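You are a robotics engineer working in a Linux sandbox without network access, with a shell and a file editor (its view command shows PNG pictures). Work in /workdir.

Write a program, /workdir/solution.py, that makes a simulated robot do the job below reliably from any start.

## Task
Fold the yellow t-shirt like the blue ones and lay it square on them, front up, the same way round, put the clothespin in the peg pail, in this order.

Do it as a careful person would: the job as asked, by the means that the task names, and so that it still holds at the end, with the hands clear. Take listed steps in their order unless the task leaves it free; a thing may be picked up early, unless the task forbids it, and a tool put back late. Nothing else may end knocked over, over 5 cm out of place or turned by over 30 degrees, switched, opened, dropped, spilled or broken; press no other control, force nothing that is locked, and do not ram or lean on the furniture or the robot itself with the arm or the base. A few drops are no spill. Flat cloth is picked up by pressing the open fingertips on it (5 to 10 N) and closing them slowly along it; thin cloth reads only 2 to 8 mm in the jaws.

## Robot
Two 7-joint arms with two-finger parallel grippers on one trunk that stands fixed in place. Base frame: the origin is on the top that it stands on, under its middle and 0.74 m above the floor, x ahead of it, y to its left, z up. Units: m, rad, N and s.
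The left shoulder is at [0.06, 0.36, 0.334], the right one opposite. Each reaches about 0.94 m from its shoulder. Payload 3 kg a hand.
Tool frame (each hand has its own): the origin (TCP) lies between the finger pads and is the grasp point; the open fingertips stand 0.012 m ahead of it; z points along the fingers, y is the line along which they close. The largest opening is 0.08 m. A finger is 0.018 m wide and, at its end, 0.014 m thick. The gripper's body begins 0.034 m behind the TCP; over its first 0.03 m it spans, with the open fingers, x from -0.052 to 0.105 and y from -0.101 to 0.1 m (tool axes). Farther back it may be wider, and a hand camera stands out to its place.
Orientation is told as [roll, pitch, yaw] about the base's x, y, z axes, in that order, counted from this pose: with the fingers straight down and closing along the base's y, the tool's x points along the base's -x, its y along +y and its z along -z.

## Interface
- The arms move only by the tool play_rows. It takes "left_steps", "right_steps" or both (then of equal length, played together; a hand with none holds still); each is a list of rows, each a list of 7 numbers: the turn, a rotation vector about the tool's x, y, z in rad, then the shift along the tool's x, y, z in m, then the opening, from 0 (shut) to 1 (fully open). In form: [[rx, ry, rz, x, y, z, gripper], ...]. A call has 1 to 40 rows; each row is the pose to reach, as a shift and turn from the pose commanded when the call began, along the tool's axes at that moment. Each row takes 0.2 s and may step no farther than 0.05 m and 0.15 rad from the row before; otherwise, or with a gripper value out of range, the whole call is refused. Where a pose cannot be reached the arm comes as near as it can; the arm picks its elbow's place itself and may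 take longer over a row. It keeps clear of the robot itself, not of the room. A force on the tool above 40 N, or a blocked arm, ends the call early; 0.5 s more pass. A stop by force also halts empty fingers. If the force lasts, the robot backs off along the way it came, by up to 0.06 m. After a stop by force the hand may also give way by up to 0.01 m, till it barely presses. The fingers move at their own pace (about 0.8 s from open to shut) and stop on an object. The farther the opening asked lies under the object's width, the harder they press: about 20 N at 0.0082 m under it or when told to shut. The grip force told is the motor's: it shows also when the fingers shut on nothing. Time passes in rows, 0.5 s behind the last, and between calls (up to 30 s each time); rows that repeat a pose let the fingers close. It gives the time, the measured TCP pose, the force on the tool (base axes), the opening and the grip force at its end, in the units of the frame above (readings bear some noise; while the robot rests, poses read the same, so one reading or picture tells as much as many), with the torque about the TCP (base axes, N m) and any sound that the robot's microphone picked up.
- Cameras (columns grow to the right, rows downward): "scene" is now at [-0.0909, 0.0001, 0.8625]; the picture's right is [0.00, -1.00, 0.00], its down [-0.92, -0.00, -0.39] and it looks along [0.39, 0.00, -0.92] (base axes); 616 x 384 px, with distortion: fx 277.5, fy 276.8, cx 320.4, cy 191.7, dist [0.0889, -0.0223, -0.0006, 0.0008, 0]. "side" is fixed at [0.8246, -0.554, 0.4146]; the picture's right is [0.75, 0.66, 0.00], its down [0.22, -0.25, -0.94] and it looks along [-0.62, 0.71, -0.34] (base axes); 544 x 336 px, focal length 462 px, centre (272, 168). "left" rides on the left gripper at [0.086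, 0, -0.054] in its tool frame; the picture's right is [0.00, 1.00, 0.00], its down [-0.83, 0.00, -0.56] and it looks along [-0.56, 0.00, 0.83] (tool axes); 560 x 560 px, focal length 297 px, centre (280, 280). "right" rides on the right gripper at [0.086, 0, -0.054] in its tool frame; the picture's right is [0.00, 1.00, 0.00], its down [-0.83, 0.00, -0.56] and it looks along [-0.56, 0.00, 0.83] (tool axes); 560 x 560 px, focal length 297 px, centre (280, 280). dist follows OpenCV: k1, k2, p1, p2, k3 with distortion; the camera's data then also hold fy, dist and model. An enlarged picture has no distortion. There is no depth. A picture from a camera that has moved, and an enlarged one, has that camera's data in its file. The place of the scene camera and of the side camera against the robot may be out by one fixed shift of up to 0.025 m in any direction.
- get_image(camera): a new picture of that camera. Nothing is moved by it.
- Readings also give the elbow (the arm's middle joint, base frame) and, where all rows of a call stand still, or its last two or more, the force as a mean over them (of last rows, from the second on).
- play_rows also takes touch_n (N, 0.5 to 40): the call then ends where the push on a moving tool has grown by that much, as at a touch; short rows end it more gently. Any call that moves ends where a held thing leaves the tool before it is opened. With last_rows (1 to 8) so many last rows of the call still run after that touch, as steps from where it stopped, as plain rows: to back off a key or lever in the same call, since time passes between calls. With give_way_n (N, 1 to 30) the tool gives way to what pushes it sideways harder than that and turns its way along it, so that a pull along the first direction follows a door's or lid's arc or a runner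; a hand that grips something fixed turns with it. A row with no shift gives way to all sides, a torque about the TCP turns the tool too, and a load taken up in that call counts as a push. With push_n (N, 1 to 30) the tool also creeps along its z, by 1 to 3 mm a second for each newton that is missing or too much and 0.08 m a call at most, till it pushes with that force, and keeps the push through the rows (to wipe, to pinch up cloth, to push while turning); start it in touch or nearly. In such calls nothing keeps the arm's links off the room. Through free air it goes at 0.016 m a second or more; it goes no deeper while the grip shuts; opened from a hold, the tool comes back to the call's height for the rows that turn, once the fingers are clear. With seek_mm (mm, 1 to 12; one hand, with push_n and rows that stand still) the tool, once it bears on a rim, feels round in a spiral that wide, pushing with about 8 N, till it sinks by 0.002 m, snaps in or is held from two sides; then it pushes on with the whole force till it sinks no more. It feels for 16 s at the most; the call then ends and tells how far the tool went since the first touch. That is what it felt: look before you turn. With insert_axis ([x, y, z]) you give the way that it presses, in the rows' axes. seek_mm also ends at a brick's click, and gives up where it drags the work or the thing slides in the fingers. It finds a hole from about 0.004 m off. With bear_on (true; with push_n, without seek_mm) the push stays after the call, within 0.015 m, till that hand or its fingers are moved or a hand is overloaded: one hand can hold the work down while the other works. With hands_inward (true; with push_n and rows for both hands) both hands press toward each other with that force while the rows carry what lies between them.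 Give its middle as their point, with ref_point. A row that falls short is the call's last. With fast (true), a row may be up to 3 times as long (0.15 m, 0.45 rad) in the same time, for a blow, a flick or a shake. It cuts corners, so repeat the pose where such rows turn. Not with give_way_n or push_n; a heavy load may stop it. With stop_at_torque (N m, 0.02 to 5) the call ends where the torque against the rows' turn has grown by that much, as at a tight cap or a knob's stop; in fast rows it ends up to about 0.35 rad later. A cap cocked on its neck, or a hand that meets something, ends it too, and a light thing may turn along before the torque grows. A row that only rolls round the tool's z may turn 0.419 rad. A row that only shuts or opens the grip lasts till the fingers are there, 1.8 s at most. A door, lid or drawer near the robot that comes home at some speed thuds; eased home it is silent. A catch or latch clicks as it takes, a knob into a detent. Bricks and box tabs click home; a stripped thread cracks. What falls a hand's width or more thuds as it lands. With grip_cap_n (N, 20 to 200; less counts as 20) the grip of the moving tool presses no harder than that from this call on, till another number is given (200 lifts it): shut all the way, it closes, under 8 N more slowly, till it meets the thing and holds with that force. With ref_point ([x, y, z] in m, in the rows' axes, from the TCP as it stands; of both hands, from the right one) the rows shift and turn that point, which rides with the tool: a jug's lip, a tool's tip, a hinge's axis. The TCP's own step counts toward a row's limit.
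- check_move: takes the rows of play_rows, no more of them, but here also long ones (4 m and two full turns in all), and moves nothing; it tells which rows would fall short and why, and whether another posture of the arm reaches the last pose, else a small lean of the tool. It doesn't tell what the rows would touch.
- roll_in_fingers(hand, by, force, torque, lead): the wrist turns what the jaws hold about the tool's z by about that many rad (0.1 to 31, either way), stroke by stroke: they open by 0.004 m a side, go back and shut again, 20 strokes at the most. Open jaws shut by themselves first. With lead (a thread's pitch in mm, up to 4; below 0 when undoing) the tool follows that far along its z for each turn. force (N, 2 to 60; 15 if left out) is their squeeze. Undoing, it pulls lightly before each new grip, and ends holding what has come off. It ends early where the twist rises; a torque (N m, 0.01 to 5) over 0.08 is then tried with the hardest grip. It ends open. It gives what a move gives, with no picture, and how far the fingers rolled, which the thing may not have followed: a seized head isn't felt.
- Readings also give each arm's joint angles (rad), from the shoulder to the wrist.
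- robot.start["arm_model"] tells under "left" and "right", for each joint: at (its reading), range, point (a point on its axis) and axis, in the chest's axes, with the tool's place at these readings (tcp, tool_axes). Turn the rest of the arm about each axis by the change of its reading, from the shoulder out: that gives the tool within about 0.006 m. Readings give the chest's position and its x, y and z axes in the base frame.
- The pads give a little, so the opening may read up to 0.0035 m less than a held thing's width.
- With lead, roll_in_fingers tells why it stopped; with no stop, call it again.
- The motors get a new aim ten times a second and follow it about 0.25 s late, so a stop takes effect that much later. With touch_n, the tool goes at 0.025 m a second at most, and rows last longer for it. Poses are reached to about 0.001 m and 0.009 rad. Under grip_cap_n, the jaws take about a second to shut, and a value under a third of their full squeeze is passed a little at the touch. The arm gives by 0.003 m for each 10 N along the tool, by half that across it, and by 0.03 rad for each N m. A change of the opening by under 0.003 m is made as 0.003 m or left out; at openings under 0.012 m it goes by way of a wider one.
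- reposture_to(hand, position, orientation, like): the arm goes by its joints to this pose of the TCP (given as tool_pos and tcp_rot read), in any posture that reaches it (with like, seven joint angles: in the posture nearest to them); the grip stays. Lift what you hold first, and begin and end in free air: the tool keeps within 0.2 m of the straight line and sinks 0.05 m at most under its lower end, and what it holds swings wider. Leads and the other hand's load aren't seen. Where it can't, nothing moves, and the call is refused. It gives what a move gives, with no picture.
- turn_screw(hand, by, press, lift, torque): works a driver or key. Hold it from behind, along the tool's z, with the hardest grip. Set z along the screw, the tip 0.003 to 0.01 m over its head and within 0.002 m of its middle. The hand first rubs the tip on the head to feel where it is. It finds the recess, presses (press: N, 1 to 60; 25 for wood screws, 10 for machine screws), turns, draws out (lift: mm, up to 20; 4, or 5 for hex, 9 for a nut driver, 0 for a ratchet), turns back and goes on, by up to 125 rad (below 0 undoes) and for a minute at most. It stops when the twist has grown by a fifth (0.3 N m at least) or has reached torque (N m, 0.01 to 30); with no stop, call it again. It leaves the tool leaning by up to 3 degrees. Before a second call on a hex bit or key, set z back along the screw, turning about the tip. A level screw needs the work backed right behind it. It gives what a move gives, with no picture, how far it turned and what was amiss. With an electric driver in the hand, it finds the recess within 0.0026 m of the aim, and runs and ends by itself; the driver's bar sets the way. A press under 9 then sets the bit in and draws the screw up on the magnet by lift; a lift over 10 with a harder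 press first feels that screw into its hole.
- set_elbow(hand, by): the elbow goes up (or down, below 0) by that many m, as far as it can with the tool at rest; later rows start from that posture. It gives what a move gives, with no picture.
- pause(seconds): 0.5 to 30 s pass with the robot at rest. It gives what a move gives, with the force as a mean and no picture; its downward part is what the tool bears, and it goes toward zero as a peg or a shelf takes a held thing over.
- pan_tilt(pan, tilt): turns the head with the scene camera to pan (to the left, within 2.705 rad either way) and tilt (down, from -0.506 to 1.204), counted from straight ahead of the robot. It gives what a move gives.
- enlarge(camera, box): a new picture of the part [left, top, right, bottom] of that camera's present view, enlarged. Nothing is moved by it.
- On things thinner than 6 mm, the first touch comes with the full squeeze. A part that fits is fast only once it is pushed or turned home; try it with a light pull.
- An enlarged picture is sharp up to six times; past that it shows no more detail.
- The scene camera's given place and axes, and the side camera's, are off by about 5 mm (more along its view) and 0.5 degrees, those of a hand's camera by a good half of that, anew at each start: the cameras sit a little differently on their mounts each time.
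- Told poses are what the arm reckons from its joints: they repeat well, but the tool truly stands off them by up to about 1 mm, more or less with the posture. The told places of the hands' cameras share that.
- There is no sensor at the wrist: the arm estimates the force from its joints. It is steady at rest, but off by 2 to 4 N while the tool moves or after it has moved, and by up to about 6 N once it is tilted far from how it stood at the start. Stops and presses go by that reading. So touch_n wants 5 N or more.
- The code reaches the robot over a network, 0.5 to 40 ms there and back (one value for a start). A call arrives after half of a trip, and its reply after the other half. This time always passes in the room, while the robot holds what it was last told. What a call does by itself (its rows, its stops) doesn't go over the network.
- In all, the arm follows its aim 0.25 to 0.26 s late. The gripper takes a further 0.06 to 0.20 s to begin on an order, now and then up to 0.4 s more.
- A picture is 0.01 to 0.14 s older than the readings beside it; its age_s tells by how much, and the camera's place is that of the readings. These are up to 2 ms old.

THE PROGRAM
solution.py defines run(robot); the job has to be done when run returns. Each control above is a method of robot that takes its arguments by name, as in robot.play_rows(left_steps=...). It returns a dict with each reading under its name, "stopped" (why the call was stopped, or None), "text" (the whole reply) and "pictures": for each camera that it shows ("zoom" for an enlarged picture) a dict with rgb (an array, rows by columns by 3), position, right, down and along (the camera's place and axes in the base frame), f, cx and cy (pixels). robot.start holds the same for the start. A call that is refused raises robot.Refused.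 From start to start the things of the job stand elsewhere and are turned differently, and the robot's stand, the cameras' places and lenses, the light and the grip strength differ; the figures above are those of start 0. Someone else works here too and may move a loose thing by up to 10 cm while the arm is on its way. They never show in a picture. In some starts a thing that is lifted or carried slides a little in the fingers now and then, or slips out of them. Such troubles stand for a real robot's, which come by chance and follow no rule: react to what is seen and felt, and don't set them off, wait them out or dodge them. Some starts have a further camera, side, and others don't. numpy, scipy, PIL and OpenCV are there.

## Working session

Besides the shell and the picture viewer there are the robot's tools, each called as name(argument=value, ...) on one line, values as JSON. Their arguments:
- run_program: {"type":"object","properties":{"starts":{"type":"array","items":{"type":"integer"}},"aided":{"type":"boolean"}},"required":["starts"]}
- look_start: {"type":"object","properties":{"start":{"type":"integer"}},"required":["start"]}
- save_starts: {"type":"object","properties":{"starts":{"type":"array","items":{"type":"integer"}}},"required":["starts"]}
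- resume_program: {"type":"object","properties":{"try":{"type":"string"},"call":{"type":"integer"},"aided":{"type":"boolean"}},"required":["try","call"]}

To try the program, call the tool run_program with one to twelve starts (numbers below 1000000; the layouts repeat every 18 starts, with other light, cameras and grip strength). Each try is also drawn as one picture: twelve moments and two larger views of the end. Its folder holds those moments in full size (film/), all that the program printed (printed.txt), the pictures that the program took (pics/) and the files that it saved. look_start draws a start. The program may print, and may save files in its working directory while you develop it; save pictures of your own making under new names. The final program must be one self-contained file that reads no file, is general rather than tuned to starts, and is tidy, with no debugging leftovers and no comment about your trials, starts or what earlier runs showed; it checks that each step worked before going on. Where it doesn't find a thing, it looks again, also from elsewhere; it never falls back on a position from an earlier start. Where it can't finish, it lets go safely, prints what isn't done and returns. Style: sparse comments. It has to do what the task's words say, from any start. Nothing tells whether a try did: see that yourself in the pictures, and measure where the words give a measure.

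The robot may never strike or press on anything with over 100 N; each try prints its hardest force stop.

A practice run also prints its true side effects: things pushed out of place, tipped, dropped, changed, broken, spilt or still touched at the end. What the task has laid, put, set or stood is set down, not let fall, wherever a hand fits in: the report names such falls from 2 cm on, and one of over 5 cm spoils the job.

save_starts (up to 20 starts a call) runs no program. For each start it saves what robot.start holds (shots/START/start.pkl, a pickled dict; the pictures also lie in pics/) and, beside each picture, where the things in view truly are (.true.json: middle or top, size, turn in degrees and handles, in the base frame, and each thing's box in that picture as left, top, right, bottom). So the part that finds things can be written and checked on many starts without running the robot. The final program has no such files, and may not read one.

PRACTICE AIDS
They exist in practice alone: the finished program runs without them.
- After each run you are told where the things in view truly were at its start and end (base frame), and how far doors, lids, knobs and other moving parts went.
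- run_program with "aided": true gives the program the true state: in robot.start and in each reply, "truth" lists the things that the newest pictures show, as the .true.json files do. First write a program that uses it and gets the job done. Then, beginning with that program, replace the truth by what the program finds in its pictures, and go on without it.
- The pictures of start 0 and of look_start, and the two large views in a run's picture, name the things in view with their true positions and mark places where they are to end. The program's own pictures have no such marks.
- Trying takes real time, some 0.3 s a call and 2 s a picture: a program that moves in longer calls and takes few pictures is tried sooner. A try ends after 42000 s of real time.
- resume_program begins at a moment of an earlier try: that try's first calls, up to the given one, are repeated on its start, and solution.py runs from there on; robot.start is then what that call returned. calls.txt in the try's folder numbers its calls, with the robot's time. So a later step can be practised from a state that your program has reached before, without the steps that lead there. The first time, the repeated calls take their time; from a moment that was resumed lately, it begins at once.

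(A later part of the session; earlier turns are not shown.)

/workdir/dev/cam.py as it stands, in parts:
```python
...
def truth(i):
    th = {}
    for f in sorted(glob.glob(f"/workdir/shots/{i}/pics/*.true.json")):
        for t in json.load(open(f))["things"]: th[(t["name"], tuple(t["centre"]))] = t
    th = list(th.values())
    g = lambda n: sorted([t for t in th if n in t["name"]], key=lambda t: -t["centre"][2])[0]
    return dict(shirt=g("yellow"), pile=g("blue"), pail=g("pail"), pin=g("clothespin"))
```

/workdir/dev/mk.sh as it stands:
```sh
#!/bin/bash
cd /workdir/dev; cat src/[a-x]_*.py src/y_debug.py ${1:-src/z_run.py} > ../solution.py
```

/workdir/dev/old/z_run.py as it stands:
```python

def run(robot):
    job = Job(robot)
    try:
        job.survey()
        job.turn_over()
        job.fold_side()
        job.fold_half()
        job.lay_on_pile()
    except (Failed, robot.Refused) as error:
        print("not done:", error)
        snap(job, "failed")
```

```bash
cd /workdir/dev; cat src/f_pin.py src/y_debug.py src/z_run.py; cat mock.py
```

```text
# The clothespin

def comfort(hand, *points):
    """How well the worst of the points lies within this arm's range."""
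    radii = np.array([np.linalg.norm(from_foot(hand, point)) for point in points])
    return np.minimum(radii - 0.2, 0.84 - radii).min()


def entry(hand, pose):
    """A pose high up on the open side of the given one."""
    way_in = shifted(pose, np.append(0.18 * unit(heading(np.array([0.55, 0.0]) - pose[:2])), 0.22 - pose[2]))
    return within_reach([way_in], 0.33, [hand])[0]


def grasp_way(hand, pin, turn, pitch, along):
    """Entry, hover and grasp; jaws that stand askew open wider, and turn the pin in line as they close."""
    z = 0.0015 + 0.012 * np.cos(pitch) + 0.009 * abs(np.sin(pitch))
    grasp = pose_at(hand, pin.at(along, 0, z), pin.angle + turn, pitch, 0.034 + 0.03 * abs(np.sin(turn)))
    return [entry(hand, grasp), shifted(grasp, -0.06 * axes_of(grasp)[:, 2]), grasp]


class Tidying:
    def __init__(self, arms, room):
        self.arms, self.room, self.barred, self.in_pail = arms, room, None, None

    def pin_places(self):
        room = self.room
        return room.on_table(0.01) & (distance_from(room.pail) > PAIL_RADIUS - 0.015) & ~room.pile.mask

    def search(self):
        room, seen, pin = self.room, [], None
        for cameras in room.stations():
            seen += cameras
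            pail = find_pail(seen)
            note("pail", at=pail)
            if pail is None:
                continue
            room.pail = pail
            for camera in sorted(seen, key=lambda one: one["position"][2]):
                pin = pin or find_pin(camera, self.pin_places())
            if pin:
                return pin
        raise Failed("the clothespin is nowhere to be seen" if pail is not None else "the pail is nowhere to be seen")

    def make_room(self, hand, far):
        """Turns the other arm away, but not as far as the wall."""
        if hand == "left":
            return self.arms.sweep([0.0], np.pi, ["right"])
        ahead = [bearing for bearing in np.arange(0.3, far + 0.01, 0.1)
                 if self.room.table.local(SHOULDER["left"][:2] + 0.48 * unit(bearing))[0] > 0.15 - TABLE_DEPTH]
        self.arms.sweep([max(ahead, default=0.3)], np.pi, ["left"])

    def clear(self, hand, way, heights, shape):
        dense = self.arms.filled(way, [hand], 0.02)[:, 0]
        return all(pose[2] >= lowest(pose, heights, shape) for pose in dense) and self.arms.reaches(way, [hand])

    def choose_grasp(self, hand, pin):
        heights, room, rated = self.room.heights(), from_robot(), []
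        for turn, flip, pitch, along in itertools.product(np.linspace(-0.9, 0.9, 9), (0, np.pi), (-0.35, 0, 0.3, 0.6), (-0.02, 0, 0.02)):
            _, hover, grasp = grasp_way(hand, pin, turn + flip, pitch, along)
            space = lookup(room, grasp[:3] + BODY @ axes_of(grasp).T).min()
            hanging = along * np.cos(flip) * np.sin(pitch)
            if np.abs(overreach(hand, np.array([hover, grasp]))).max() < 0.008 and space > -0.02:
                rated.append((abs(turn) - 8 * min(space, 0.07) - 25 * hanging + 5 * abs(along), (turn + flip, pitch, along)))
        for _, grip in sorted(rated):
            if self.clear(hand, grasp_way(hand, pin, *grip), heights, np.vstack([TIPS, BODY])):
                note("grasp", hand=hand, grip=np.array(grip))
                return grip
        return None

    def pick(self, hand, pin, grip):
        """Takes the pin and gives its two ends in tool axes."""
        arms = self.arms
        way = grasp_way(hand, pin, *grip)
        arms.go(way[:2], [hand])
        for _ in range(3):
            seen = find_pin(arms.picture(hand), self.pin_places())
            if seen is None:
                arms.go(way[:1], [hand])
                raise Failed("the clothespin is no longer where it was")
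            shift, pin = np.linalg.norm(seen.origin - pin.origin), Frame(seen.origin, pin.angle + wrap(2 * (seen.angle - pin.angle)) / 2)
            note("pin", at=pin.origin, angle=np.degrees(pin.angle), shift=shift)
            nearby = grasp_way(hand, pin, *grip)
            if shift < 0.02 and self.clear(hand, nearby[1:], self.room.heights(), np.vstack([TIPS, BODY])):
                way = nearby
                break
            arms.go(way[:1], [hand])
            grip = self.choose_grasp(hand, pin)
            if grip is None:
                raise Failed("the clothespin is out of this hand's reach")
            way = grasp_way(hand, pin, *grip)
            arms.go(way[:2], [hand])
        else:
            raise Failed("the clothespin doesn't stay put")
        grasp = way[2]
        arms.go([way[1], (way[1] + 3 * grasp) / 4], [hand], step=0.03, slack=0.008)
        arms.go([grasp], [hand], step=0.005, slack=0.005, touch_n=15)
        arms.go([shifted(grasp, 0, opening) for opening in (0.02, 0)], [hand])
        snap(self, "pin grasped")
        arms.go([shifted(pose, 0, 0) for pose in way[1::-1]], [hand], step=0.03)
        if not arms.holds(hand, 0.005):
            raise Failed("the fingers missed the clothespin")
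        along = -grip[2] * np.sign(np.cos(grip[0])) + np.array([-0.5, 0.5]) * PIN_LENGTH
        return np.array([np.append(one * unit(grasp[5]), 0.005 - grasp[2]) for one in along]) @ axes_of(grasp)

    def release_ways(self, hand, ends):
        """Ways into the pail, first those that bring the pin closest to its bottom."""
        heights, rated = self.room.heights(), []
        for yaw, pitch, roll, aside in itertools.product(np.arange(12) * np.pi / 6, (-0.2, 0, 0.2, 0.4, 0.6), (-0.2, 0, 0.2), (0, 0.012)):
            pose = pose_at(hand, np.append(self.room.pail, 0), yaw, pitch, 0, roll)
            pin = ends @ axes_of(pose).T
            pose[:2] += aside * unit(heading(np.array([0.55, 0.0]) - pose[:2])) - pin[:, :2].mean(0) * 0.7
            pose[2] = max(lowest(pose, heights, BODY) + 0.001, 0.012 - pin[:, 2].min())
            space = lookup(from_robot_map, pose[:3] + BODY @ axes_of(pose).T).min()
            if abs(overreach(hand, pose)) < 0.008:
                hover = shifted(pose, (PAIL_TOP + 0.018 - pose[2] - min(pin[:, 2].min(), -0.012)) * UP)
                fall = pose[2] + pin[:, 2].mean()
                rated.append((fall + 0.3 * aside - 0.1 * min(space, 0.12), fall, [entry(hand, pose), hover, pose]))
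        return [one[1:] for one in sorted(rated, key=lambda one: one[0])]

    def choose_release(self, hand, ends):
        for fall, way in self.release_ways(hand, ends)[:90]:
            if self.arms.reaches(way, [hand]):
                note("release", fall=fall, pose=way[-1])
                return way
        return None

    def deliver(self, hand, ends):
        arms, room = self.arms, self.room
        for _ in range(3):
            way = self.choose_release(hand, ends)
            if way is None:
                return self.hand_over(hand, ends)
            arms.go(way[:2], [hand], step=0.035)
            rim = find_rim(arms.picture(hand), room.pail)
            snap(self, "over pail")
            if rim is None:
                arms.go(way[:1], [hand])
                room.pail = self.pail_again(hand)
                continue
            shift, room.pail = np.append(rim - room.pail, 0), rim
            nearby = [shifted(pose, shift) for pose in way[1:]]
            if np.linalg.norm(shift) < 0.025 and arms.reaches(nearby, [hand]):
                break
            arms.go(way[:1], [hand])
        else:
            raise Failed("the pail doesn't stay put")
        hover, low = nearby
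        arms.go([hover, shifted(low, 0.02 * UP)], [hand], step=0.02, slack=0.008)
        arms.go([low], [hand], step=0.008, slack=0.008)
        if not arms.holds(hand, 0.005):
            raise Failed("the clothespin slipped out")
        arms.go([shifted(low, 0, 0.028)] * 2, [hand])
        arms.go([shifted(hover, 0, 0.028)], [hand], step=0.025)
        snap(self, "released")
        keep("pailview", self, hand)
        arms.go([shifted(way[0], 0, 0.028)], [hand])

    def pail_again(self, hand):
        pail = find_pail([self.room.scene()] + [self.arms.picture(one) for one in HANDS])
        if pail is None:
            raise Failed("the pail is no longer where it was")
        return pail

    def hand_over(self, hand, ends):
        """Lays the pin down in the open, for the other hand."""
        self.barred = hand
        raise Failed("this hand doesn't reach the pail")

    def put_away(self):
        pin = self.search()
        for hand in sorted(HANDS, key=lambda one: (one == self.barred, -comfort(one, pin.origin, self.room.pail))):
            self.make_room(hand, 1.3)
            grip = self.choose_grasp(hand, pin)
            if grip is not None:
                break
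            self.arms.sweep((0.0, 0.3), np.pi)
        else:
            raise Failed("neither hand reaches the clothespin")
        ends = self.pick(hand, pin, grip)
        self.make_room(hand, 0.5)
        self.deliver(hand, ends)


from_robot_map = from_robot()

import time as _time, pickle as _pickle
_T0 = _time.time()
_N = [0]
def _fmt(v):
    if isinstance(v, (float, np.floating)): return "%.3f" % v
    if isinstance(v, np.ndarray) and v.dtype.kind == "f": return str(np.round(v, 3).tolist())
    return str(v)
def note(tag, **kw):
    print("##", tag, " ".join(f"{k}={_fmt(v)}" for k, v in kw.items()), flush=True)
def trace(arms, hands, part):
    L = arms.state
    print(f"t={L['time']} wall={_time.time()-_T0:.0f} rows={0 if part is None else len(part)} stop={L['stopped']}")
    for i, h in enumerate(hands):
        err = "" if part is None else " err %.3f/%.2f" % (np.linalg.norm(arms.pose(h)[:3] - part[-1, i, :3]), np.abs(wrap(arms.pose(h)[3:6] - part[-1, i, 3:6])).max())
        print("   ", h[0], _fmt(arms.pose(h)[:6]), err, "F", np.round(L[h + "_contact_force"], 0).tolist(), "op", L[h + "_opening"], "q", np.round(L[h + "_joint angles"], 2).tolist(), "e", np.round(L[h + "_elbow"], 2).tolist())
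    head = L["text"].split("\n")[0]
    if L["stopped"] or "short" in L["text"]: print("    TEXT", L["text"][:500].replace("\n", " | "))
def snap(job, tag):
    _N[0] += 1
    print("-- snap", _N[0], tag)
    tiles = []
    for cam in ("side", "left", "right"):
        try: im = job.arms.robot.get_image(camera=cam)["pictures"][cam]["rgb"]
        except Exception: continue
        tiles.append(cv2.resize(im, (im.shape[1] * 336 // im.shape[0], 336), interpolation=cv2.INTER_AREA))
    im = np.ascontiguousarray(np.hstack(tiles)[..., ::-1])
    cv2.putText(im, f"{_N[0]} {tag}", (5, 20), 0, 0.7, (255, 255, 255), 2)
    cv2.imwrite(f"snap_{_N[0]:02d}_{tag.replace(' ', '_')}.png", im)
def show(tag, job, mask, views, frame):
    _N[0] += 1
    print("-- show", _N[0], tag, "frame", _fmt(frame.origin), "%.1f" % np.degrees(frame.angle))
    _pickle.dump([v.camera for v in views], open(f"cams_{_N[0]:02d}_{tag}.pkl", "wb"))
    c = GRID[mask].mean(0); f = Frame(c, frame.angle); R = 0.29 if area(mask) > 0.06 else 0.16
    s = np.linspace(-R, R, 560)
    P = f.origin + s[:, None, None] * f.axes[0] + s[None, :, None] * f.axes[1]
    z = {"pile": 0.04, "laid": 0.055, "bundle": 0.01}.get(tag, 0.004)
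    tiles = []
    for v in views:
        im = cv2.remap(v.camera["rgb"], project(v.camera, np.dstack([P, np.full(P.shape[:2], z)])), None, cv2.INTER_LINEAR)[..., ::-1].copy()
        m = lookup(mask, P).astype(np.uint8)
        cv2.drawContours(im, cv2.findContours(m, cv2.RETR_EXTERNAL, cv2.CHAIN_APPROX_NONE)[0], -1, (255, 0, 255), 1)
        def px(p): return tuple(int(x) for x in ((f.local(p) + R) / (2 * R) * 559)[::-1])
        cv2.line(im, px(frame.at(-0.3, 0)), px(frame.at(0.5, 0)), (255, 255, 255), 1)
        if tag in ("laid", "pile", "bundle"):
            cv2.polylines(im, [np.array([px(frame.at(a * 0.1145, b * 0.0945)) for a, b in [(1, 1), (1, -1), (-1, -1), (-1, 1)]])], True, (0, 0, 255))
        tiles.append(im)
    im = np.hstack(tiles)
    cv2.putText(im, f"{_N[0]} {tag}", (5, 20), 0, 0.7, (255, 255, 255), 2)
    cv2.imwrite(f"show_{_N[0]:02d}_{tag}.png", im)
def keep(tag, job, hand):
    _N[0] += 1
    _pickle.dump(dict(camera=job.arms.picture(hand), pail=job.room.pail), open(f"{tag}_{_N[0]:02d}.pkl", "wb"))
import sys
PIN_ONLY = False
VAR = dict(land=0.032, collar=OPEN_COLLAR, bundle=OPEN_BUNDLE, pleat=0.05, height=0.014, tilt=0.0)
def setup(robot):
    if type(robot).__name__ != "Mock": sys.stdout = open("log.txt", "w", 1)


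def attempt(step, room, tries=3):
    for left in range(tries)[::-1]:
        try:
            return step()
        except (Failed, room.arms.robot.Refused) as error:
            print(f"{step.__name__.replace('_', ' ')}: {error}")
            snap(room, "failed")
            room.withdraw()
            if not left:
                raise Failed(error) from None


def run(robot):
    setup(robot)
    arms = Arms(robot)
    room = Room(arms)
    folding, tidying = Folding(arms, room), Tidying(arms, room)
    steps = [folding.turn_over, folding.fold_side, folding.fold_half, folding.lay_on_pile, folding.check_pile, tidying.put_away]
    if PIN_ONLY: steps = [room.survey, tidying.put_away]
    try:
        for step in steps:
            attempt(step, room)
    except Failed as error:
        print("not done:", error)
    arms.sweep((0.0, 0.3), np.pi)
import sys, os, io, contextlib, numpy as np, cv2
import cam as C
from scipy.spatial.transform import Rotation as Rot
src=open('/workdir/solution.py').read(); M={}; exec(compile(src,'solution.py','exec'),M)
globals().update({k:v for k,v in M.items() if not k.startswith('__')})
M['keep']=lambda *a:None; M['snap']=lambda *a:None; M['show']=lambda *a:None; M['trace']=lambda *a:None
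SHAPE=[(0,0),(-.012,.062),(.03,.155),(.088,.252),(.175,.207),(.16,.166),(.435,.1665)]
def stretch(hand,pose):
    along = axes_of(pose)[:, 2]; offset = pose[:3] - 0.207 * along - SHOULDER[hand]
    return np.hypot(offset @ along, np.linalg.norm(np.cross(offset, along)) - 0.088)
class Mock:
    mock=1
    def check_move(s,**k):
        assert all(len(v)<=40 for v in k.values()); return dict(text='every row is in reach')
    class Refused(Exception): pass
    def __init__(s,i):
        s.start=C.start(i); s.t=C.truth(i); s.st={k:v for k,v in s.start.items() if k!='pictures'}; s.time=0
        c=np.array(s.t['shirt']['own_corners']); n=np.array(s.t['shirt']['neck']); f=Frame(n,heading((c[0]+c[1])/2-n))
        s.cloth=[f.at(u,w,0.003) for u,w in SHAPE]+[f.at(u,-w,0.003) for u,w in SHAPE[::-1]]
        s.pile=Frame(s.t['pile']['centre'],np.radians(s.t['pile']['yaw']-90))
        v=View(s.start['pictures']['scene'],0); s.B=s.t['shirt']['neck'][1]>0.1
        s.worst={h:[9,0] for h in HANDS}; s.stage=''; s.log=[]; s.head=s.start['pictures']['scene']
    def cam(s,name):
        if name=='scene': c=dict(s.head)
        else:
            R=axes_of(np.r_[0,0,0,s.st[name+'_tcp_rot']]); p=np.array(s.st[name+'_tool_pos'])
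            c=dict(position=p+R@[0.086,0,-0.054],right=R@[0,1,0],down=R@[-0.829,0,-0.559],along=R@[-0.559,0,0.829],f=297,cx=280,cy=280,rgb=np.zeros((560,560,3)))
        im=np.zeros(c['rgb'].shape,np.uint8); im[:]=(170,160,150)
        def poly(P,col):
            P=np.array(P,float); P=np.vstack([np.linspace(a,b,30) for a,b in zip(P,np.roll(P,-1,0))])
            d=P-c['position']; dep=np.maximum(d@c['along'],0.02)
            px=project(c,P) if c.get('dist') is not None else np.stack([280+297*(d@c['right'])/dep,280+297*(d@c['down'])/dep],-1)-0.5
            px=px[~((px[:,0]==-9)&(px[:,1]==-9))]
            if len(px)>2: cv2.fillPoly(im,[np.round(px*16).astype(np.int32)],col,cv2.LINE_AA,4)
        T=Frame((0,0),np.radians(-46)) if s.B else Frame((0,0),0)
        poly([T.at(u,w) for u,w in ([(-.35,-.5),(.41,-.5),(.41,1),(-.35,1)] if s.B else [(-.09,-.72),(.665,-.72),(.665,.58),(-.09,.58)])],(105,130,112))
        poly([s.pile.at(a*.11,b*.087,0.04) for a,b in [(1,1),(1,-1),(-1,-1),(-1,1)]],(75,105,145))
        poly([s.pile.at(-.075+.015*np.cos(a),.04*np.sin(a),0.04) for a in np.arange(0,6.28,.5)],(45,65,90))
        pc=s.t['pail']['centre']
        for z in np.linspace(0,.085,9): poly([[pc[0]+(.045+z*.176)*np.cos(a),pc[1]+(.045+z*.176)*np.sin(a),z] for a in np.arange(0,6.28,.3)],(180,175,168))
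        pf=Frame(s.t['pin']['centre'],np.radians(s.t['pin']['yaw']))
        poly([pf.at(a*.036,b*.006,0.008) for a,b in [(1,1),(1,-1),(-1,-1),(-1,1)]],(170,125,85))
        poly(s.cloth,(200,160,65)); c['rgb']=im; return c
    def get_image(s,camera): return dict(s.st,pictures={camera:s.cam(camera)})
    def play_rows(s,left_steps=None,right_steps=None,**kw):
        st=dict(s.st); seq={}
        for h,rows in (('left',left_steps),('right',right_steps)):
            p0=np.array(st[h+'_tool_pos']); R0=axes_of(np.r_[0,0,0,st[h+'_tcp_rot']])
            if not rows: seq[h]=[np.r_[p0,st[h+'_tcp_rot'],0]]*40; continue
            assert len(rows)<=40; n=len(rows); pp,RR=p0,R0; seq[h]=[]
            for r in rows:
                p=p0+R0@r[3:6]; R=R0@Rot.from_rotvec(r[:3]).as_matrix()
                assert np.linalg.norm(p-pp)<=0.05 and Rot.from_matrix(RR.T@R).magnitude()<=0.15,(h,np.linalg.norm(p-pp),Rot.from_matrix(RR.T@R).magnitude())
                pp,RR=p,R; e=Rot.from_matrix(R@np.diag([-1.,1,-1])).as_euler('xyz'); P=np.r_[p,e,r[6]]; seq[h].append(P)
                d=stretch(h,P); rad=np.linalg.norm(from_foot(h,P)); rel=np.degrees(pose_at(h,p,e[2])[5]-heading(from_foot(h,P)))*(1 if h=='right' else -1)
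                if d<0.225 or d>0.712 or rel<-110 or rel>200: s.log.append((s.stage,h,round(d,3),round(rad,3),round(rel),P[:6].round(2).tolist()))
            st[h+'_tool_pos']=list(p); st[h+'_tcp_rot']=list(e); st[h+'_opening']=max(0.011,r[6]*0.08)
        for a,b in list(zip(seq['left'],seq['right']))[:n]:
            g=min(np.linalg.norm(a[:3]-0.25*axes_of(a)[:,2]-b[:3]+0.25*axes_of(b)[:,2])-0.235,np.linalg.norm(a[:3]-b[:3])-0.12)
            if g<0: s.log.append((s.stage,'hands',round(g,3)))
        s.time+=0.2*n+0.5; st['time']=s.time; s.st=st; return st
def test(i):
    r=Mock(i); arms=Arms(r); room=Room(arms); job=Folding(arms,room); tid=Tidying(arms,room)
    def stage(n,o=job): r.stage=n; t=r.time; getattr(o,n)(); return round(r.time-t,1)
    T=[stage('turn_over')]
    f,sd,h=job.strip,job.side,M['HALF']
    r.cloth=[f.at(u,sd*w,0.003) for u,w in SHAPE+[(.435,-h),(0.003,-h),(-.012,-.062)]]
    T+=[stage('fold_side')]
    r.cloth=[f.at(u,w,0.005) for u,w in [(0,0),(-.012,.062),(.003,h),(.435,h),(.435,-h),(.003,-h),(-.012,-.062)]]
    T+=[stage('fold_half')]
    r.cloth=[f.at(u,w,0.01) for u,w in [(.215,h),(.435,h),(.435,-h),(.215,-h)]]
    go=job.arms.let_go
    def lg(*a,**k):
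        r.cloth=[r.pile.at(a_*.11,b*h,0.055) for a_,b in [(1,1),(1,-1),(-1,-1),(-1,1)]]; return go(*a,**k)
    job.arms.let_go=lg
    T+=[stage('lay_on_pile'),stage('check_pile'),stage('put_away',tid)]
    room.withdraw()
    print(i,'times',T)
    seen={}
    for l in r.log: seen.setdefault(l[:2],[]).append(l)
    for k,v in seen.items(): print('    ',len(v),min(v,key=lambda l:l[2]) if v[0][2]<0.5 else max(v,key=lambda l:l[2]))
    return r,job
if __name__=='__main__':
    if len(sys.argv)>2 or len(sys.argv)==1: M['note']=lambda tag,**k: (note(tag,**k) if tag in os.environ.get('TAGS','').split() else None)
    for i in ([int(a) for a in sys.argv[1:]] or range(18)): test(i)
```

```bash
cd /workdir/dev; ./mk.sh; grep -n "^PIN_ONLY" ../solution.py; ls ../runs | tail -12; ls ../runs/018* | head -60; python -c "
import cam as C, numpy as np
for i in range(18):
    t=C.truth(i); print(i, {k:(np.round(v.get('centre',v.get('neck')),2).tolist()[:2], v.get('yaw')) for k,v in t.items()})
"
```

```text
1091:PIN_ONLY = False
017_start17
017_start3
017_start4
017_start5
018_start0
018_start12
018_start13
018_start16
018_start17
018_start3
018_start5
018_start7
../runs/018_start0:
calls.txt
cams_01_shirt.pkl
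film
film.png
pailview_05.pkl
pics
printed.txt
show_01_shirt.png
snap_02_pin_grasped.png
snap_03_over_pail.png
snap_04_released.png
solution.py

../runs/018_start12:
calls.txt
cams_01_shirt.pkl
film
film.png
pailview_05.pkl
pics
printed.txt
show_01_shirt.png
snap_02_pin_grasped.png
snap_03_over_pail.png
snap_04_released.png
solution.py

../runs/018_start13:
calls.txt
cams_01_shirt.pkl
film
film.png
pics
printed.txt
show_01_shirt.png
snap_02_failed.png
snap_03_failed.png
snap_04_failed.png
solution.py

../runs/018_start16:
calls.txt
cams_01_shirt.pkl
film
film.png
pailview_05.pkl
pics
printed.txt
show_01_shirt.png
snap_02_pin_grasped.png
snap_03_over_pail.png
snap_04_released.png
solution.py

../runs/018_start17:
calls.txt
cams_01_shirt.pkl
film
film.png
0 {'shirt': ([0.35, -0.16], None), 'pile': ([0.49, 0.24], 86.0), 'pail': ([0.2, 0.22], 154.0), 'pin': ([0.01, 0.22], -131.0)}
1 {'shirt': ([0.38, -0.2], None), 'pile': ([0.48, 0.23], 102.0), 'pail': ([0.22, 0.26], -6.0), 'pin': ([0.08, 0.13], -64.0)}
2 {'shirt': ([0.32, 0.1], None), 'pile': ([0.66, 0.34], 59.0), 'pail': ([0.48, 0.53], 44.0), 'pin': ([0.26, 0.46], 21.0)}
3 {'shirt': ([0.37, -0.15], None), 'pile': ([0.52, 0.28], 81.0), 'pail': ([0.25, 0.34], 65.0), 'pin': ([0.0, 0.19], 46.0)}
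4 {'shirt': ([0.4, -0.06], None), 'pile': ([0.49, 0.42], 99.0), 'pail': ([0.25, 0.3], 170.0), 'pin': ([0.03, 0.18], -93.0)}
5 {'shirt': ([0.36, -0.14], None), 'pile': ([0.5, 0.32], 76.0), 'pail': ([0.21, 0.25], -83.0), 'pin': ([0.08, 0.22], 90.0)}
6 {'shirt': ([0.39, -0.17], None), 'pile': ([0.44, 0.29], 90.0), 'pail': ([0.2, 0.24], 158.0), 'pin': ([0.17, 0.11], -157.0)}
7 {'shirt': ([0.34, 0.11], None), 'pile': ([0.7, 0.37], 57.0), 'pail': ([0.41, 0.52], -109.0), 'pin': ([0.22, 0.6], 127.0)}
8 {'shirt': ([0.38, -0.17], None), 'pile': ([0.48, 0.32], 62.0), 'pail': ([0.23, 0.31], -82.0), 'pin': ([0.13, 0.07], -74.0)}
9 {'shirt': ([0.35, -0.14], None), 'pile': ([0.5, 0.29], 100.0), 'pail': ([0.2, 0.24], -44.0), 'pin': ([0.15, 0.05], 74.0)}
10 {'shirt': ([0.34, 0.1], None), 'pile': ([0.6, 0.41], 30.0), 'pail': ([0.41, 0.6], 78.0), 'pin': ([0.3, 0.48], -27.0)}
11 {'shirt': ([0.32, 0.12], None), 'pile': ([0.68, 0.4], 67.0), 'pail': ([0.49, 0.56], 46.0), 'pin': ([0.28, 0.48], 73.0)}
12 {'shirt': ([0.36, -0.1], None), 'pile': ([0.49, 0.34], 79.0), 'pail': ([0.23, 0.32], 10.0), 'pin': ([0.07, 0.19], -140.0)}
13 {'shirt': ([0.31, 0.09], None), 'pile': ([0.67, 0.32], 29.0), 'pail': ([0.45, 0.5], 93.0), 'pin': ([0.27, 0.49], 107.0)}
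14 {'shirt': ([0.37, -0.15], None), 'pile': ([0.49, 0.25], 93.0), 'pail': ([0.25, 0.32], -100.0), 'pin': ([0.2, 0.09], -135.0)}
15 {'shirt': ([0.33, 0.09], None), 'pile': ([0.67, 0.3], 40.0), 'pail': ([0.48, 0.49], 132.0), 'pin': ([0.34, 0.51], 33.0)}
16 {'shirt': ([0.32, 0.07], None), 'pile': ([0.71, 0.33], 53.0), 'pail': ([0.48, 0.5], 33.0), 'pin': ([0.2, 0.53], -102.0)}
17 {'shirt': ([0.36, -0.14], None), 'pile': ([0.49, 0.22], 100.0), 'pail': ([0.25, 0.38], 103.0), 'pin': ([0.01, 0.2], -32.0)}
```

View /workdir/start0/pics/000_scene.png

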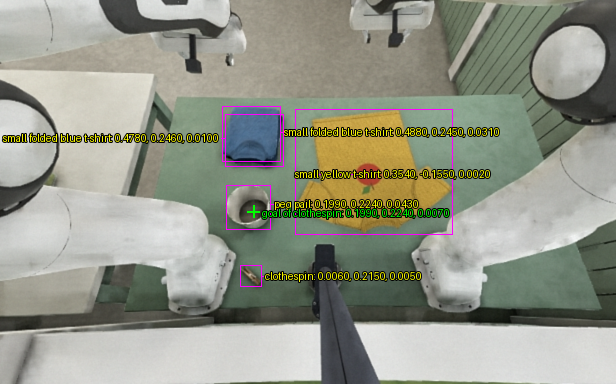

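run_program(starts=[0,3,8,9,2,7,10,11,4,16], aided=true)

```text
start 0: the program ran to its end; ended at 74 s after 56 calls; force stops 0; side effects: none; picture: runs/019_start0/film.png
truly, at the start (base frame, m): small yellow t-shirt middle [0.354, -0.155, 0.002], its own corners (two of the hem, then the upper outer ends) [[0.604, -0.291, 0.002], [0.563, 0.039, 0.002], [0.209, 0.081, 0.003], [0.272, -0.42, 0.003]], the middle of its top edge [0.153, -0.18, 0.002], 100% lying open; clothespin middle [0.006, 0.215, 0.005], turned -131.0 degrees; peg pail middle [0.199, 0.224, 0.043], turned 154.0 degrees; small folded blue t-shirt middle [0.488, 0.245, 0.031], turned 86.0 degrees; small folded blue t-shirt middle [0.478, 0.246, 0.01], turned 83.0 degrees
truly, at the end (base frame, m): small yellow t-shirt middle [0.444, -0.109, 0.004], its own corners (two of the hem, then the upper outer ends) [[0.182, -0.101, 0.002], [0.269, 0.045, 0.01], [0.527, -0.2, 0.01], [0.431, -0.32, 0.001]], the middle of its top edge [0.628, -0.182, 0.002], 77% lying open; clothespin middle [0.006, 0.215, 0.005], turned -131.0 degrees; peg pail middle [0.199, 0.224, 0.043], turned 154.0 degrees; small folded blue t-shirt middle [0.488, 0.245, 0.031], turned 86.0 degrees; small folded blue t-shirt middle [0.478, 0.246, 0.01], turned 83.0 degrees

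start 3: the program ran to its end; ended at 109 s after 73 calls; force stops 0; side effects: none; picture: runs/019_start3/film.png
truly, at the start (base frame, m): small yellow t-shirt middle [0.374, -0.154, 0.002], its own corners (two of the hem, then the upper outer ends) [[0.576, -0.355, 0.002], [0.629, -0.027, 0.002], [0.301, 0.113, 0.003], [0.22, -0.385, 0.003]], the middle of its top edge [0.174, -0.122, 0.002], 100% lying open; clothespin middle [0.002, 0.194, 0.005], turned 46.0 degrees; peg pail middle [0.248, 0.344, 0.043], turned 65.0 degrees; small folded blue t-shirt middle [0.515, 0.28, 0.031], turned 81.0 degrees; small folded blue t-shirt middle [0.505, 0.284, 0.01], turned 79.0 degrees
truly, at the end (base frame, m): small yellow t-shirt middle [0.452, -0.036, 0.007], its own corners (two of the hem, then the upper outer ends) [[0.263, 0.083, 0.017], [0.268, 0.099, 0.008], [0.514, -0.143, 0.021], [0.556, -0.056, 0.029]], the middle of its top edge [0.608, -0.154, 0.002], 48% lying open; clothespin middle [0.002, 0.194, 0.005], turned 46.0 degrees; peg pail middle [0.248, 0.344, 0.043], turned 65.0 degrees; small folded blue t-shirt middle [0.515, 0.28, 0.031], turned 81.0 degrees; small folded blue t-shirt middle [0.505, 0.284, 0.01], turned 79.0 degrees

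start 8: the program ran to its end; ended at 78 s after 56 calls; force stops 1, the hardest at 40 N; side effects: none; picture: runs/019_start8/film.png
truly, at the start (base frame, m): small yellow t-shirt middle [0.385, -0.174, 0.002], its own corners (two of the hem, then the upper outer ends) [[0.623, -0.331, 0.002], [0.609, 0.002, 0.002], [0.26, 0.073, 0.003], [0.281, -0.431, 0.003]], the middle of its top edge [0.182, -0.183, 0.002], 100% lying open; clothespin middle [0.126, 0.07, 0.005], turned -74.0 degrees; peg pail middle [0.231, 0.306, 0.043], turned -82.0 degrees; small folded blue t-shirt middle [0.48, 0.317, 0.031], turned 62.0 degrees; small folded blue t-shirt middle [0.471, 0.313, 0.01], turned 59.0 degrees
truly, at the end (base frame, m): small yellow t-shirt middle [0.427, -0.079, 0.004], its own corners (two of the hem, then the upper outer ends) [[0.166, -0.044, 0.002], [0.262, 0.078, 0.008], [0.505, -0.185, 0.01], [0.392, -0.31, 0.005]], the middle of its top edge [0.608, -0.167, 0.002], 75% lying open; clothespin middle [0.126, 0.07, 0.005], turned -74.0 degrees; peg pail middle [0.231, 0.306, 0.043], turned -82.0 degrees; small folded blue t-shirt middle [0.48, 0.317, 0.031], turned 62.0 degrees; small folded blue t-shirt middle [0.471, 0.313, 0.01], turned 59.0 degrees

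start 9: the program ran to its end; ended at 72 s after 43 calls; force stops 0; side effects: none; picture: runs/019_start9/film.png
truly, at the start (base frame, m): small yellow t-shirt middle [0.354, -0.138, 0.002], its own corners (two of the hem, then the upper outer ends) [[0.59, -0.299, 0.002], [0.581, 0.034, 0.002], [0.233, 0.111, 0.003], [0.246, -0.393, 0.003]], the middle of its top edge [0.151, -0.143, 0.002], 100% lying open; clothespin middle [0.152, 0.052, 0.005], turned 74.0 degrees; peg pail middle [0.195, 0.238, 0.043], turned -44.0 degrees; small folded blue t-shirt middle [0.502, 0.29, 0.031], turned 100.0 degrees; small folded blue t-shirt middle [0.491, 0.278, 0.01], turned 98.0 degrees
truly, at the end (base frame, m): small yellow t-shirt middle [0.354, -0.138, 0.002], its own corners (two of the hem, then the upper outer ends) [[0.59, -0.299, 0.002], [0.581, 0.034, 0.002], [0.233, 0.111, 0.003], [0.246, -0.393, 0.003]], the middle of its top edge [0.151, -0.143, 0.002], 100% lying open; clothespin middle [0.152, 0.052, 0.005], turned 74.0 degrees; peg pail middle [0.195, 0.238, 0.043], turned -44.0 degrees; small folded blue t-shirt middle [0.502, 0.29, 0.031], turned 100.0 degrees; small folded blue t-shirt middle [0.491, 0.278, 0.01], turned 98.0 degrees

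start 2: the program ran to its end; ended at 98 s after 73 calls; force stops 0; side effects: none; picture: runs/019_start2/film.png
truly, at the start (base frame, m): small yellow t-shirt middle [0.318, 0.097, 0.002], its own corners (two of the hem, then the upper outer ends) [[0.352, -0.187, 0.002], [0.597, 0.038, 0.002], [0.427, 0.351, 0.003], [0.055, 0.011, 0.003]], the middle of its top edge [0.181, 0.246, 0.002], 100% lying open; clothespin middle [0.26, 0.461, 0.005], turned 21.0 degrees; peg pail middle [0.48, 0.533, 0.043], turned 44.0 degrees; small folded blue t-shirt middle [0.659, 0.339, 0.031], turned 59.0 degrees; small folded blue t-shirt middle [0.643, 0.337, 0.01], turned 56.0 degrees
truly, at the end (base frame, m): small yellow t-shirt middle [0.434, 0.025, 0.007], its own corners (two of the hem, then the upper outer ends) [[0.271, -0.13, 0.018], [0.249, -0.103, 0.026], [0.542, 0.069, 0.025], [0.472, 0.158, 0.007]], the middle of its top edge [0.584, 0.154, 0.002], 49% lying open; clothespin middle [0.26, 0.461, 0.005], turned 21.0 degrees; peg pail middle [0.48, 0.533, 0.043], turned 44.0 degrees; small folded blue t-shirt middle [0.659, 0.339, 0.031], turned 59.0 degrees; small folded blue t-shirt middle [0.643, 0.337, 0.01], turned 56.0 degrees

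start 7: the program ran to its end; ended at 176 s after 130 calls; force stops 0; side effects: none; picture: runs/019_start7/film.png
truly, at the start (base frame, m): small yellow t-shirt middle [0.339, 0.109, 0.002], its own corners (two of the hem, then the upper outer ends) [[0.408, -0.168, 0.002], [0.623, 0.086, 0.002], [0.414, 0.375, 0.003], [0.089, -0.01, 0.003]], the middle of its top edge [0.184, 0.24, 0.002], 100% lying open; clothespin middle [0.219, 0.595, 0.005], turned 127.0 degrees; peg pail middle [0.41, 0.525, 0.043], turned -109.0 degrees; small folded blue t-shirt middle [0.703, 0.369, 0.031], turned 57.0 degrees; small folded blue t-shirt middle [0.687, 0.368, 0.01], turned 54.0 degrees
truly, at the end (base frame, m): small yellow t-shirt middle [0.721, 0.307, 0.046], its own corners (two of the hem, then the upper outer ends) [[0.647, 0.181, 0.014], [0.627, 0.223, 0.015], [0.832, 0.422, 0.001], [0.706, 0.231, 0.024]], the middle of its top edge [0.634, 0.416, 0.043], 38% lying open; clothespin middle [0.411, 0.523, 0.009], turned -180.0 degrees; peg pail middle [0.41, 0.525, 0.043], turned -109.0 degrees; small folded blue t-shirt middle [0.703, 0.369, 0.031], turned 57.0 degrees; small folded blue t-shirt middle [0.687, 0.368, 0.01], turned 54.0 degrees

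start 10: the program ran to its end; ended at 103 s after 73 calls; force stops 0; side effects: none; picture: runs/019_start10/film.png
truly, at the start (base frame, m): small yellow t-shirt middle [0.339, 0.105, 0.002], its own corners (two of the hem, then the upper outer ends) [[0.385, -0.177, 0.002], [0.621, 0.058, 0.002], [0.437, 0.364, 0.003], [0.08, 0.008, 0.003]], the middle of its top edge [0.196, 0.248, 0.002], 100% lying open; clothespin middle [0.298, 0.483, 0.005], turned -27.0 degrees; peg pail middle [0.406, 0.596, 0.043], turned 78.0 degrees; small folded blue t-shirt middle [0.605, 0.413, 0.031], turned 30.0 degrees; small folded blue t-shirt middle [0.598, 0.42, 0.01], turned 28.0 degrees
truly, at the end (base frame, m): small yellow t-shirt middle [0.438, 0.039, 0.007], its own corners (two of the hem, then the upper outer ends) [[0.271, -0.119, 0.008], [0.252, -0.077, 0.017], [0.544, 0.075, 0.025], [0.482, 0.162, 0.012]], the middle of its top edge [0.59, 0.167, 0.002], 51% lying open; clothespin middle [0.298, 0.483, 0.005], turned -27.0 degrees; peg pail middle [0.406, 0.596, 0.043], turned 78.0 degrees; small folded blue t-shirt middle [0.605, 0.413, 0.031], turned 30.0 degrees; small folded blue t-shirt middle [0.598, 0.42, 0.01], turned 28.0 degrees

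start 11: the program ran to its end; ended at 96 s after 73 calls; force stops 0; side effects: none; picture: runs/019_start11/film.png
truly, at the start (base frame, m): small yellow t-shirt middle [0.317, 0.119, 0.002], its own corners (two of the hem, then the upper outer ends) [[0.393, -0.156, 0.002], [0.602, 0.103, 0.002], [0.387, 0.387, 0.003], [0.07, -0.006, 0.003]], the middle of its top edge [0.16, 0.246, 0.002], 100% lying open; clothespin middle [0.28, 0.48, 0.005], turned 73.0 degrees; peg pail middle [0.493, 0.562, 0.043], turned 46.0 degrees; small folded blue t-shirt middle [0.683, 0.401, 0.031], turned 67.0 degrees
truly, at the end (base frame, m): small yellow t-shirt middle [0.448, 0.039, 0.007], its own corners (two of the hem, then the upper outer ends) [[0.281, -0.119, 0.008], [0.268, -0.091, 0.025], [0.56, 0.084, 0.022], [0.489, 0.169, 0.008]], the middle of its top edge [0.598, 0.169, 0.002], 48% lying open; clothespin middle [0.28, 0.48, 0.005], turned 73.0 degrees; peg pail middle [0.493, 0.562, 0.043], turned 46.0 degrees; small folded blue t-shirt middle [0.683, 0.401, 0.031], turned 67.0 degrees; small folded blue t-shirt middle [0.672, 0.401, 0.01], turned 64.0 degrees

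start 4: the program ran to its end; ended at 77 s after 56 calls; force stops 0; side effects: none; picture: runs/019_start4/film.png
truly, at the start (base frame, m): small yellow t-shirt middle [0.395, -0.056, 0.002], its own corners (two of the hem, then the upper outer ends) [[0.628, -0.221, 0.002], [0.625, 0.112, 0.002], [0.279, 0.195, 0.003], [0.282, -0.309, 0.003]], the middle of its top edge [0.192, -0.057, 0.002], 100% lying open; clothespin middle [0.031, 0.178, 0.005], turned -93.0 degrees; peg pail middle [0.252, 0.304, 0.043], turned 170.0 degrees; small folded blue t-shirt middle [0.493, 0.416, 0.031], turned 99.0 degrees; small folded blue t-shirt middle [0.482, 0.405, 0.01], turned 96.0 degrees
truly, at the end (base frame, m): small yellow t-shirt middle [0.426, -0.081, 0.004], its own corners (two of the hem, then the upper outer ends) [[0.162, -0.054, 0.002], [0.266, 0.092, 0.012], [0.498, -0.178, 0.01], [0.393, -0.317, 0.004]], the middle of its top edge [0.609, -0.167, 0.002], 77% lying open; clothespin middle [0.031, 0.178, 0.005], turned -93.0 degrees; peg pail middle [0.252, 0.304, 0.043], turned 170.0 degrees; small folded blue t-shirt middle [0.493, 0.416, 0.031], turned 99.0 degrees; small folded blue t-shirt middle [0.482, 0.405, 0.01], turned 96.0 degrees

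start 16: the program ran to its end; ended at 134 s after 100 calls; force stops 0; side effects: none; picture: runs/019_start16/film.png
truly, at the start (base frame, m): small yellow t-shirt middle [0.318, 0.074, 0.002], its own corners (two of the hem, then the upper outer ends) [[0.374, -0.206, 0.002], [0.601, 0.037, 0.002], [0.406, 0.336, 0.003], [0.062, -0.033, 0.003]], the middle of its top edge [0.17, 0.212, 0.002], 100% lying open; clothespin middle [0.202, 0.533, 0.005], turned -102.0 degrees; peg pail middle [0.479, 0.499, 0.043], turned 33.0 degrees; small folded blue t-shirt middle [0.707, 0.327, 0.031], turned 53.0 degrees; small folded blue t-shirt middle [0.692, 0.328, 0.01], turned 51.0 degrees
truly, at the end (base frame, m): small yellow t-shirt middle [0.341, -0.061, 0.013], its own corners (two of the hem, then the upper outer ends) [[0.292, -0.116, 0.008], [0.281, -0.1, 0.009], [0.341, -0.116, 0.016], [0.264, -0.049, 0.014]], the middle of its top edge [0.251, -0.127, 0.002], 25% lying open; clothespin middle [0.202, 0.533, 0.005], turned -102.0 degrees; peg pail middle [0.479, 0.499, 0.043], turned 33.0 degrees; small folded blue t-shirt middle [0.707, 0.327, 0.031], turned 53.0 degrees; small folded blue t-shirt middle [0.692, 0.328, 0.01], turned 51.0 degrees
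```

```bash
cd /workdir/runs; for s in 0 3 8 9 2 7 10 11 4 16; do echo "=== $s"; grep -v "^t=\|^    [lr] \|^-- \|## check\|pin?" 019_start$s/log.txt | cut -c1-220; done
```

```text
=== 0
## pile lines=[0.147, 0.891]
## room table=[0.673, 0.001] angle=0.053 pail=[0.21, 0.23] error=[-0.005, -0.009, 0.0]
## plan risk=4.543 at=[0.62, -0.2] angle=150.000 side=1 order=-1 least=-0.005 which=[50 28  1 70]
## moved? stray=4.880
## side sleeve=[0.115, 0.221] hem=[0.41, 0.145] area=0.118
## moved? stray=30.760
fold side: the shirt was moved
## side sleeve=[0.115, 0.221] hem=[0.411, 0.144] area=0.118
## moved? stray=30.400
fold side: the shirt was moved
## side sleeve=[0.115, 0.221] hem=[0.411, 0.144] area=0.118
## moved? stray=30.360
fold side: the shirt was moved
not done: the shirt was moved
=== 3
## pile lines=[0.155, 0.739]
## room table=[0.679, 0.004] angle=360.354 pail=[0.26, 0.356] error=[0.013, -0.0, 0.0]
## plan risk=1.048 at=[0.61, -0.17] angle=145.000 side=1 order=-1 least=0.013 which=[ 0  1 40 80]
## moved? stray=1.840
## side sleeve=[0.118, 0.223] hem=[0.413, 0.148] area=0.120
## moved? stray=8.400
## half upper=-0.001 lower=-0.000 start=[0.19, 0.192] goal=[-0.189, -0.188] area=0.073
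## half upper=-0.001 lower=-0.000 start=[0.191, 0.193] goal=[-0.19, -0.188] area=0.073
## moved? stray=11.640
fold half: the shirt was moved
## half upper=-0.001 lower=-0.000 start=[0.189, 0.192] goal=[-0.191, -0.188] area=0.073
## half upper=-0.001 lower=-0.000 start=[0.19, 0.193] goal=[-0.191, -0.188] area=0.073
## moved? stray=12.200
fold half: the shirt was moved
## half upper=-0.001 lower=0.000 start=[0.19, 0.192] goal=[-0.19, -0.188] area=0.073
## half upper=-0.001 lower=0.000 start=[0.19, 0.193] goal=[-0.19, -0.188] area=0.073
## moved? stray=11.920
fold half: the shirt was moved
not done: the shirt was moved
=== 8
## pile lines=[0.186, 0.698]
## room table=[0.673, 0.0] angle=0.040 pail=[0.242, 0.318] error=[0.002, 0.006, 0.0]
## plan risk=0.944 at=[0.6, -0.19] angle=145.000 side=1 order=-1 least=0.015 which=[40  1 50 54]
## moved? stray=4.920
    TEXT time: 19.7 | left_tool_pos: [0.5979, -0.0786, 0.0156] | left_tcp_rot: [0.0, 0.006, -3.109] | left_contact_force: [-1.3, 0.7, 0.6] | left_mean force: [-0.36, -0.58, 5.91] | left_wrist_torque: [0.09, 0.06, 0.21] |
## side sleeve=[0.113, 0.23] hem=[0.423, 0.133] area=0.118
## moved? stray=20.560
fold side: the shirt was moved
## side sleeve=[0.113, 0.229] hem=[0.423, 0.133] area=0.118
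## moved? stray=23.760
fold side: the shirt was moved
## side sleeve=[0.113, 0.229] hem=[0.423, 0.133] area=0.118
## moved? stray=20.400
fold side: the shirt was moved
not done: the shirt was moved
=== 9
## pile lines=[1.037, 0.133]
## room table=[0.679, -0.0] angle=-0.032 pail=[0.204, 0.254] error=[0.004, -0.017, 0.0]
## plan risk=3.133 at=[0.61, -0.21] angle=145.000 side=1 order=-1 least=0.002 which=[ 0 54 28 50]
## moved? stray=15.120
turn over: the shirt was moved
## pile lines=[1.011, 0.13]
## room table=[0.679, -0.0] angle=-0.032 pail=[0.204, 0.254] error=[-0.001, 0.0, 0.0]
## plan risk=3.133 at=[0.61, -0.21] angle=145.000 side=1 order=-1 least=0.002 which=[ 0 54 28 50]
## moved? stray=12.920
turn over: the shirt was moved
## pile lines=[1.013, 0.133]
## room table=[0.679, -0.0] angle=-0.032 pail=[0.204, 0.254] error=[0.0, 0.0, 0.0]
## plan risk=3.063 at=[0.61, -0.21] angle=145.000 side=1 order=-1 least=0.003 which=[ 0 54 28 50]
## moved? stray=13.200
turn over: the shirt was moved
not done: the shirt was moved
=== 2
## pile lines=[0.136, 0.699]
## room table=[0.298, -0.298] angle=315.018 pail=[0.502, 0.546] error=[-0.002, -0.024, 0.0]
## plan risk=1.375 at=[0.59, 0.17] angle=-140.000 side=-1 order=1 least=0.005 which=[ 0 44 65 35]
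## moved? stray=0.000
## side sleeve=[0.108, -0.223] hem=[0.42, -0.138] area=0.117
## moved? stray=0.000
## half upper=0.001 lower=-0.003 start=[0.181, 0.186] goal=[-0.193, -0.197] area=0.076
## half upper=0.001 lower=-0.003 start=[0.181, 0.187] goal=[-0.193, -0.197] area=0.076
## moved? stray=12.920
fold half: the shirt was moved
## half upper=0.001 lower=-0.003 start=[0.182, 0.187] goal=[-0.189, -0.196] area=0.076
## half upper=0.001 lower=-0.003 start=[0.183, 0.188] goal=[-0.193, -0.196] area=0.076
## moved? stray=12.520
fold half: the shirt was moved
## half upper=0.001 lower=-0.002 start=[0.181, 0.185] goal=[-0.19, -0.196] area=0.076
## half upper=0.001 lower=-0.002 start=[0.181, 0.188] goal=[-0.193, -0.196] area=0.076
## moved? stray=12.640
fold half: the shirt was moved
not done: the shirt was moved
=== 7
## pile lines=[0.174, 0.858]
## room table=[0.299, -0.297] angle=315.164 pail=[0.412, 0.598] error=[-0.006, 0.002, 0.0]
## plan risk=0.601 at=[0.6, 0.18] angle=-140.000 side=-1 order=1 least=0.022 which=[60  0  1 44]
## moved? stray=0.000
## side sleeve=[0.105, -0.227] hem=[0.416, -0.142] area=0.119
## moved? stray=2.560
## half upper=0.000 lower=-0.002 start=[0.187, 0.189] goal=[-0.192, -0.19] area=0.078
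## half upper=0.000 lower=-0.002 start=[0.189, 0.19] goal=[-0.192, -0.19] area=0.078
## moved? stray=7.480
## pile lines=[0.469, 1.432]
## bundle length=0.227 width=0.187
## moved? stray=2.160
## peel bared=[0.515, 0.493] hang=0.176
## moved? stray=0.000
## lay first=(0, 0.004) beyond=0.000
## laid length=0.209 width=0.257 off=[0.013, -0.019] turn=-3.688 pile=[0.213, 0.187]
## pail at=[0.43, 0.544]
## grasp hand=left grip=[3.367, 0.6, -0.02]
## pin at=[0.219, 0.595] angle=126.870 shift=0.007
## release fall=0.035 pose=[0.437, 0.544, 0.056, 0.0, 0.0, -0.0, 0.0]
## rim at=[0.41, 0.524] inside=0.992 around=0.909
## release fall=0.035 pose=[0.417, 0.524, 0.056, 0.0, 0.0, 0.0, 0.0]
## rim at=[0.41, 0.524] inside=0.962 around=0.849
=== 10
## pile lines=[0.171, 0.373]
## room table=[0.3, -0.295] angle=315.500 pail=[0.42, 0.62] error=[-0.0, 0.005, 0.0]
## plan risk=0.830 at=[0.59, 0.18] angle=-140.000 side=-1 order=1 least=0.013 which=[ 0 60 44 46]
## moved? stray=0.000
## side sleeve=[0.109, -0.225] hem=[0.414, -0.144] area=0.117
## moved? stray=0.000
## half upper=-0.001 lower=-0.001 start=[0.184, 0.185] goal=[-0.19, -0.189] area=0.076
## half upper=-0.001 lower=-0.001 start=[0.186, 0.186] goal=[-0.19, -0.189] area=0.076
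## moved? stray=15.280
fold half: the shirt was moved
## half upper=-0.001 lower=-0.001 start=[0.184, 0.183] goal=[-0.19, -0.189] area=0.076
## half upper=-0.001 lower=-0.001 start=[0.187, 0.187] goal=[-0.19, -0.189] area=0.076
## moved? stray=15.800
fold half: the shirt was moved
## half upper=-0.002 lower=-0.000 start=[0.184, 0.183] goal=[-0.189, -0.19] area=0.076
## half upper=-0.002 lower=-0.000 start=[0.186, 0.185] goal=[-0.189, -0.19] area=0.076
## moved? stray=14.920
fold half: the shirt was moved
not done: the shirt was moved
=== 11
## pile lines=[0.199, 0.49]
## room table=[0.302, -0.302] angle=315.066 pail=[-0.198, -0.102] error=[0.021, -0.011, 0.0]
## plan risk=0.872 at=[0.6, 0.18] angle=-140.000 side=-1 order=1 least=0.009 which=[ 0 60 44  1]
## moved? stray=0.000
## side sleeve=[0.104, -0.23] hem=[0.415, -0.145] area=0.120
## moved? stray=0.320
## half upper=-0.000 lower=-0.002 start=[0.189, 0.186] goal=[-0.187, -0.193] area=0.075
## half upper=-0.000 lower=-0.002 start=[0.189, 0.187] goal=[-0.189, -0.193] area=0.075
## moved? stray=15.080
fold half: the shirt was moved
## half upper=-0.001 lower=-0.001 start=[0.189, 0.186] goal=[-0.186, -0.194] area=0.075
## half upper=-0.001 lower=-0.001 start=[0.19, 0.187] goal=[-0.189, -0.194] area=0.075
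## moved? stray=15.040
fold half: the shirt was moved
## half upper=-0.001 lower=-0.001 start=[0.189, 0.186] goal=[-0.186, -0.194] area=0.075
## half upper=-0.001 lower=-0.001 start=[0.189, 0.187] goal=[-0.189, -0.194] area=0.075
## moved? stray=11.840
fold half: the shirt was moved
not done: the shirt was moved
=== 4
## pile lines=[1.166, 0.158]
## room table=[0.673, 0.005] angle=0.441 pail=[0.264, 0.306] error=[0.008, 0.001, 0.0]
## plan risk=1.297 at=[0.6, -0.19] angle=145.000 side=1 order=-1 least=0.012 which=[ 0 40  1 50]
## moved? stray=0.000
## side sleeve=[0.109, 0.229] hem=[0.418, 0.144] area=0.119
## moved? stray=16.200
fold side: the shirt was moved
## side sleeve=[0.109, 0.229] hem=[0.42, 0.144] area=0.119
## moved? stray=25.920
fold side: the shirt was moved
## side sleeve=[0.109, 0.229] hem=[0.42, 0.144] area=0.119
## moved? stray=26.000
fold side: the shirt was moved
not done: the shirt was moved
=== 16
## pile lines=[0.15, 0.531]
## room table=[0.309, -0.304] angle=315.442 pail=[0.508, 0.522] error=[0.0, 0.019, 0.0]
## plan risk=1.413 at=[0.6, 0.17] angle=-140.000 side=-1 order=1 least=-0.000 which=[ 0 60 44  1]
## moved? stray=1.840
## side sleeve=[0.104, -0.223] hem=[0.415, -0.144] area=0.119
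## moved? stray=0.000
## half upper=-0.001 lower=-0.000 start=[0.189, 0.186] goal=[-0.189, -0.191] area=0.075
## half upper=-0.001 lower=-0.000 start=[0.191, 0.187] goal=[-0.189, -0.191] area=0.075
## moved? stray=5.600
## pile lines=[0.587, 1.454]
## bundle length=0.230 width=0.177
## moved? stray=15.800
lay on pile: the shirt was moved
## pile lines=[0.603, 1.448]
## bundle length=0.230 width=0.178
## moved? stray=15.720
lay on pile: the shirt was moved
## pile lines=[0.583, 1.516]
## bundle length=0.230 width=0.178
## moved? stray=15.520
lay on pile: the shirt was moved
not done: the shirt was moved
```

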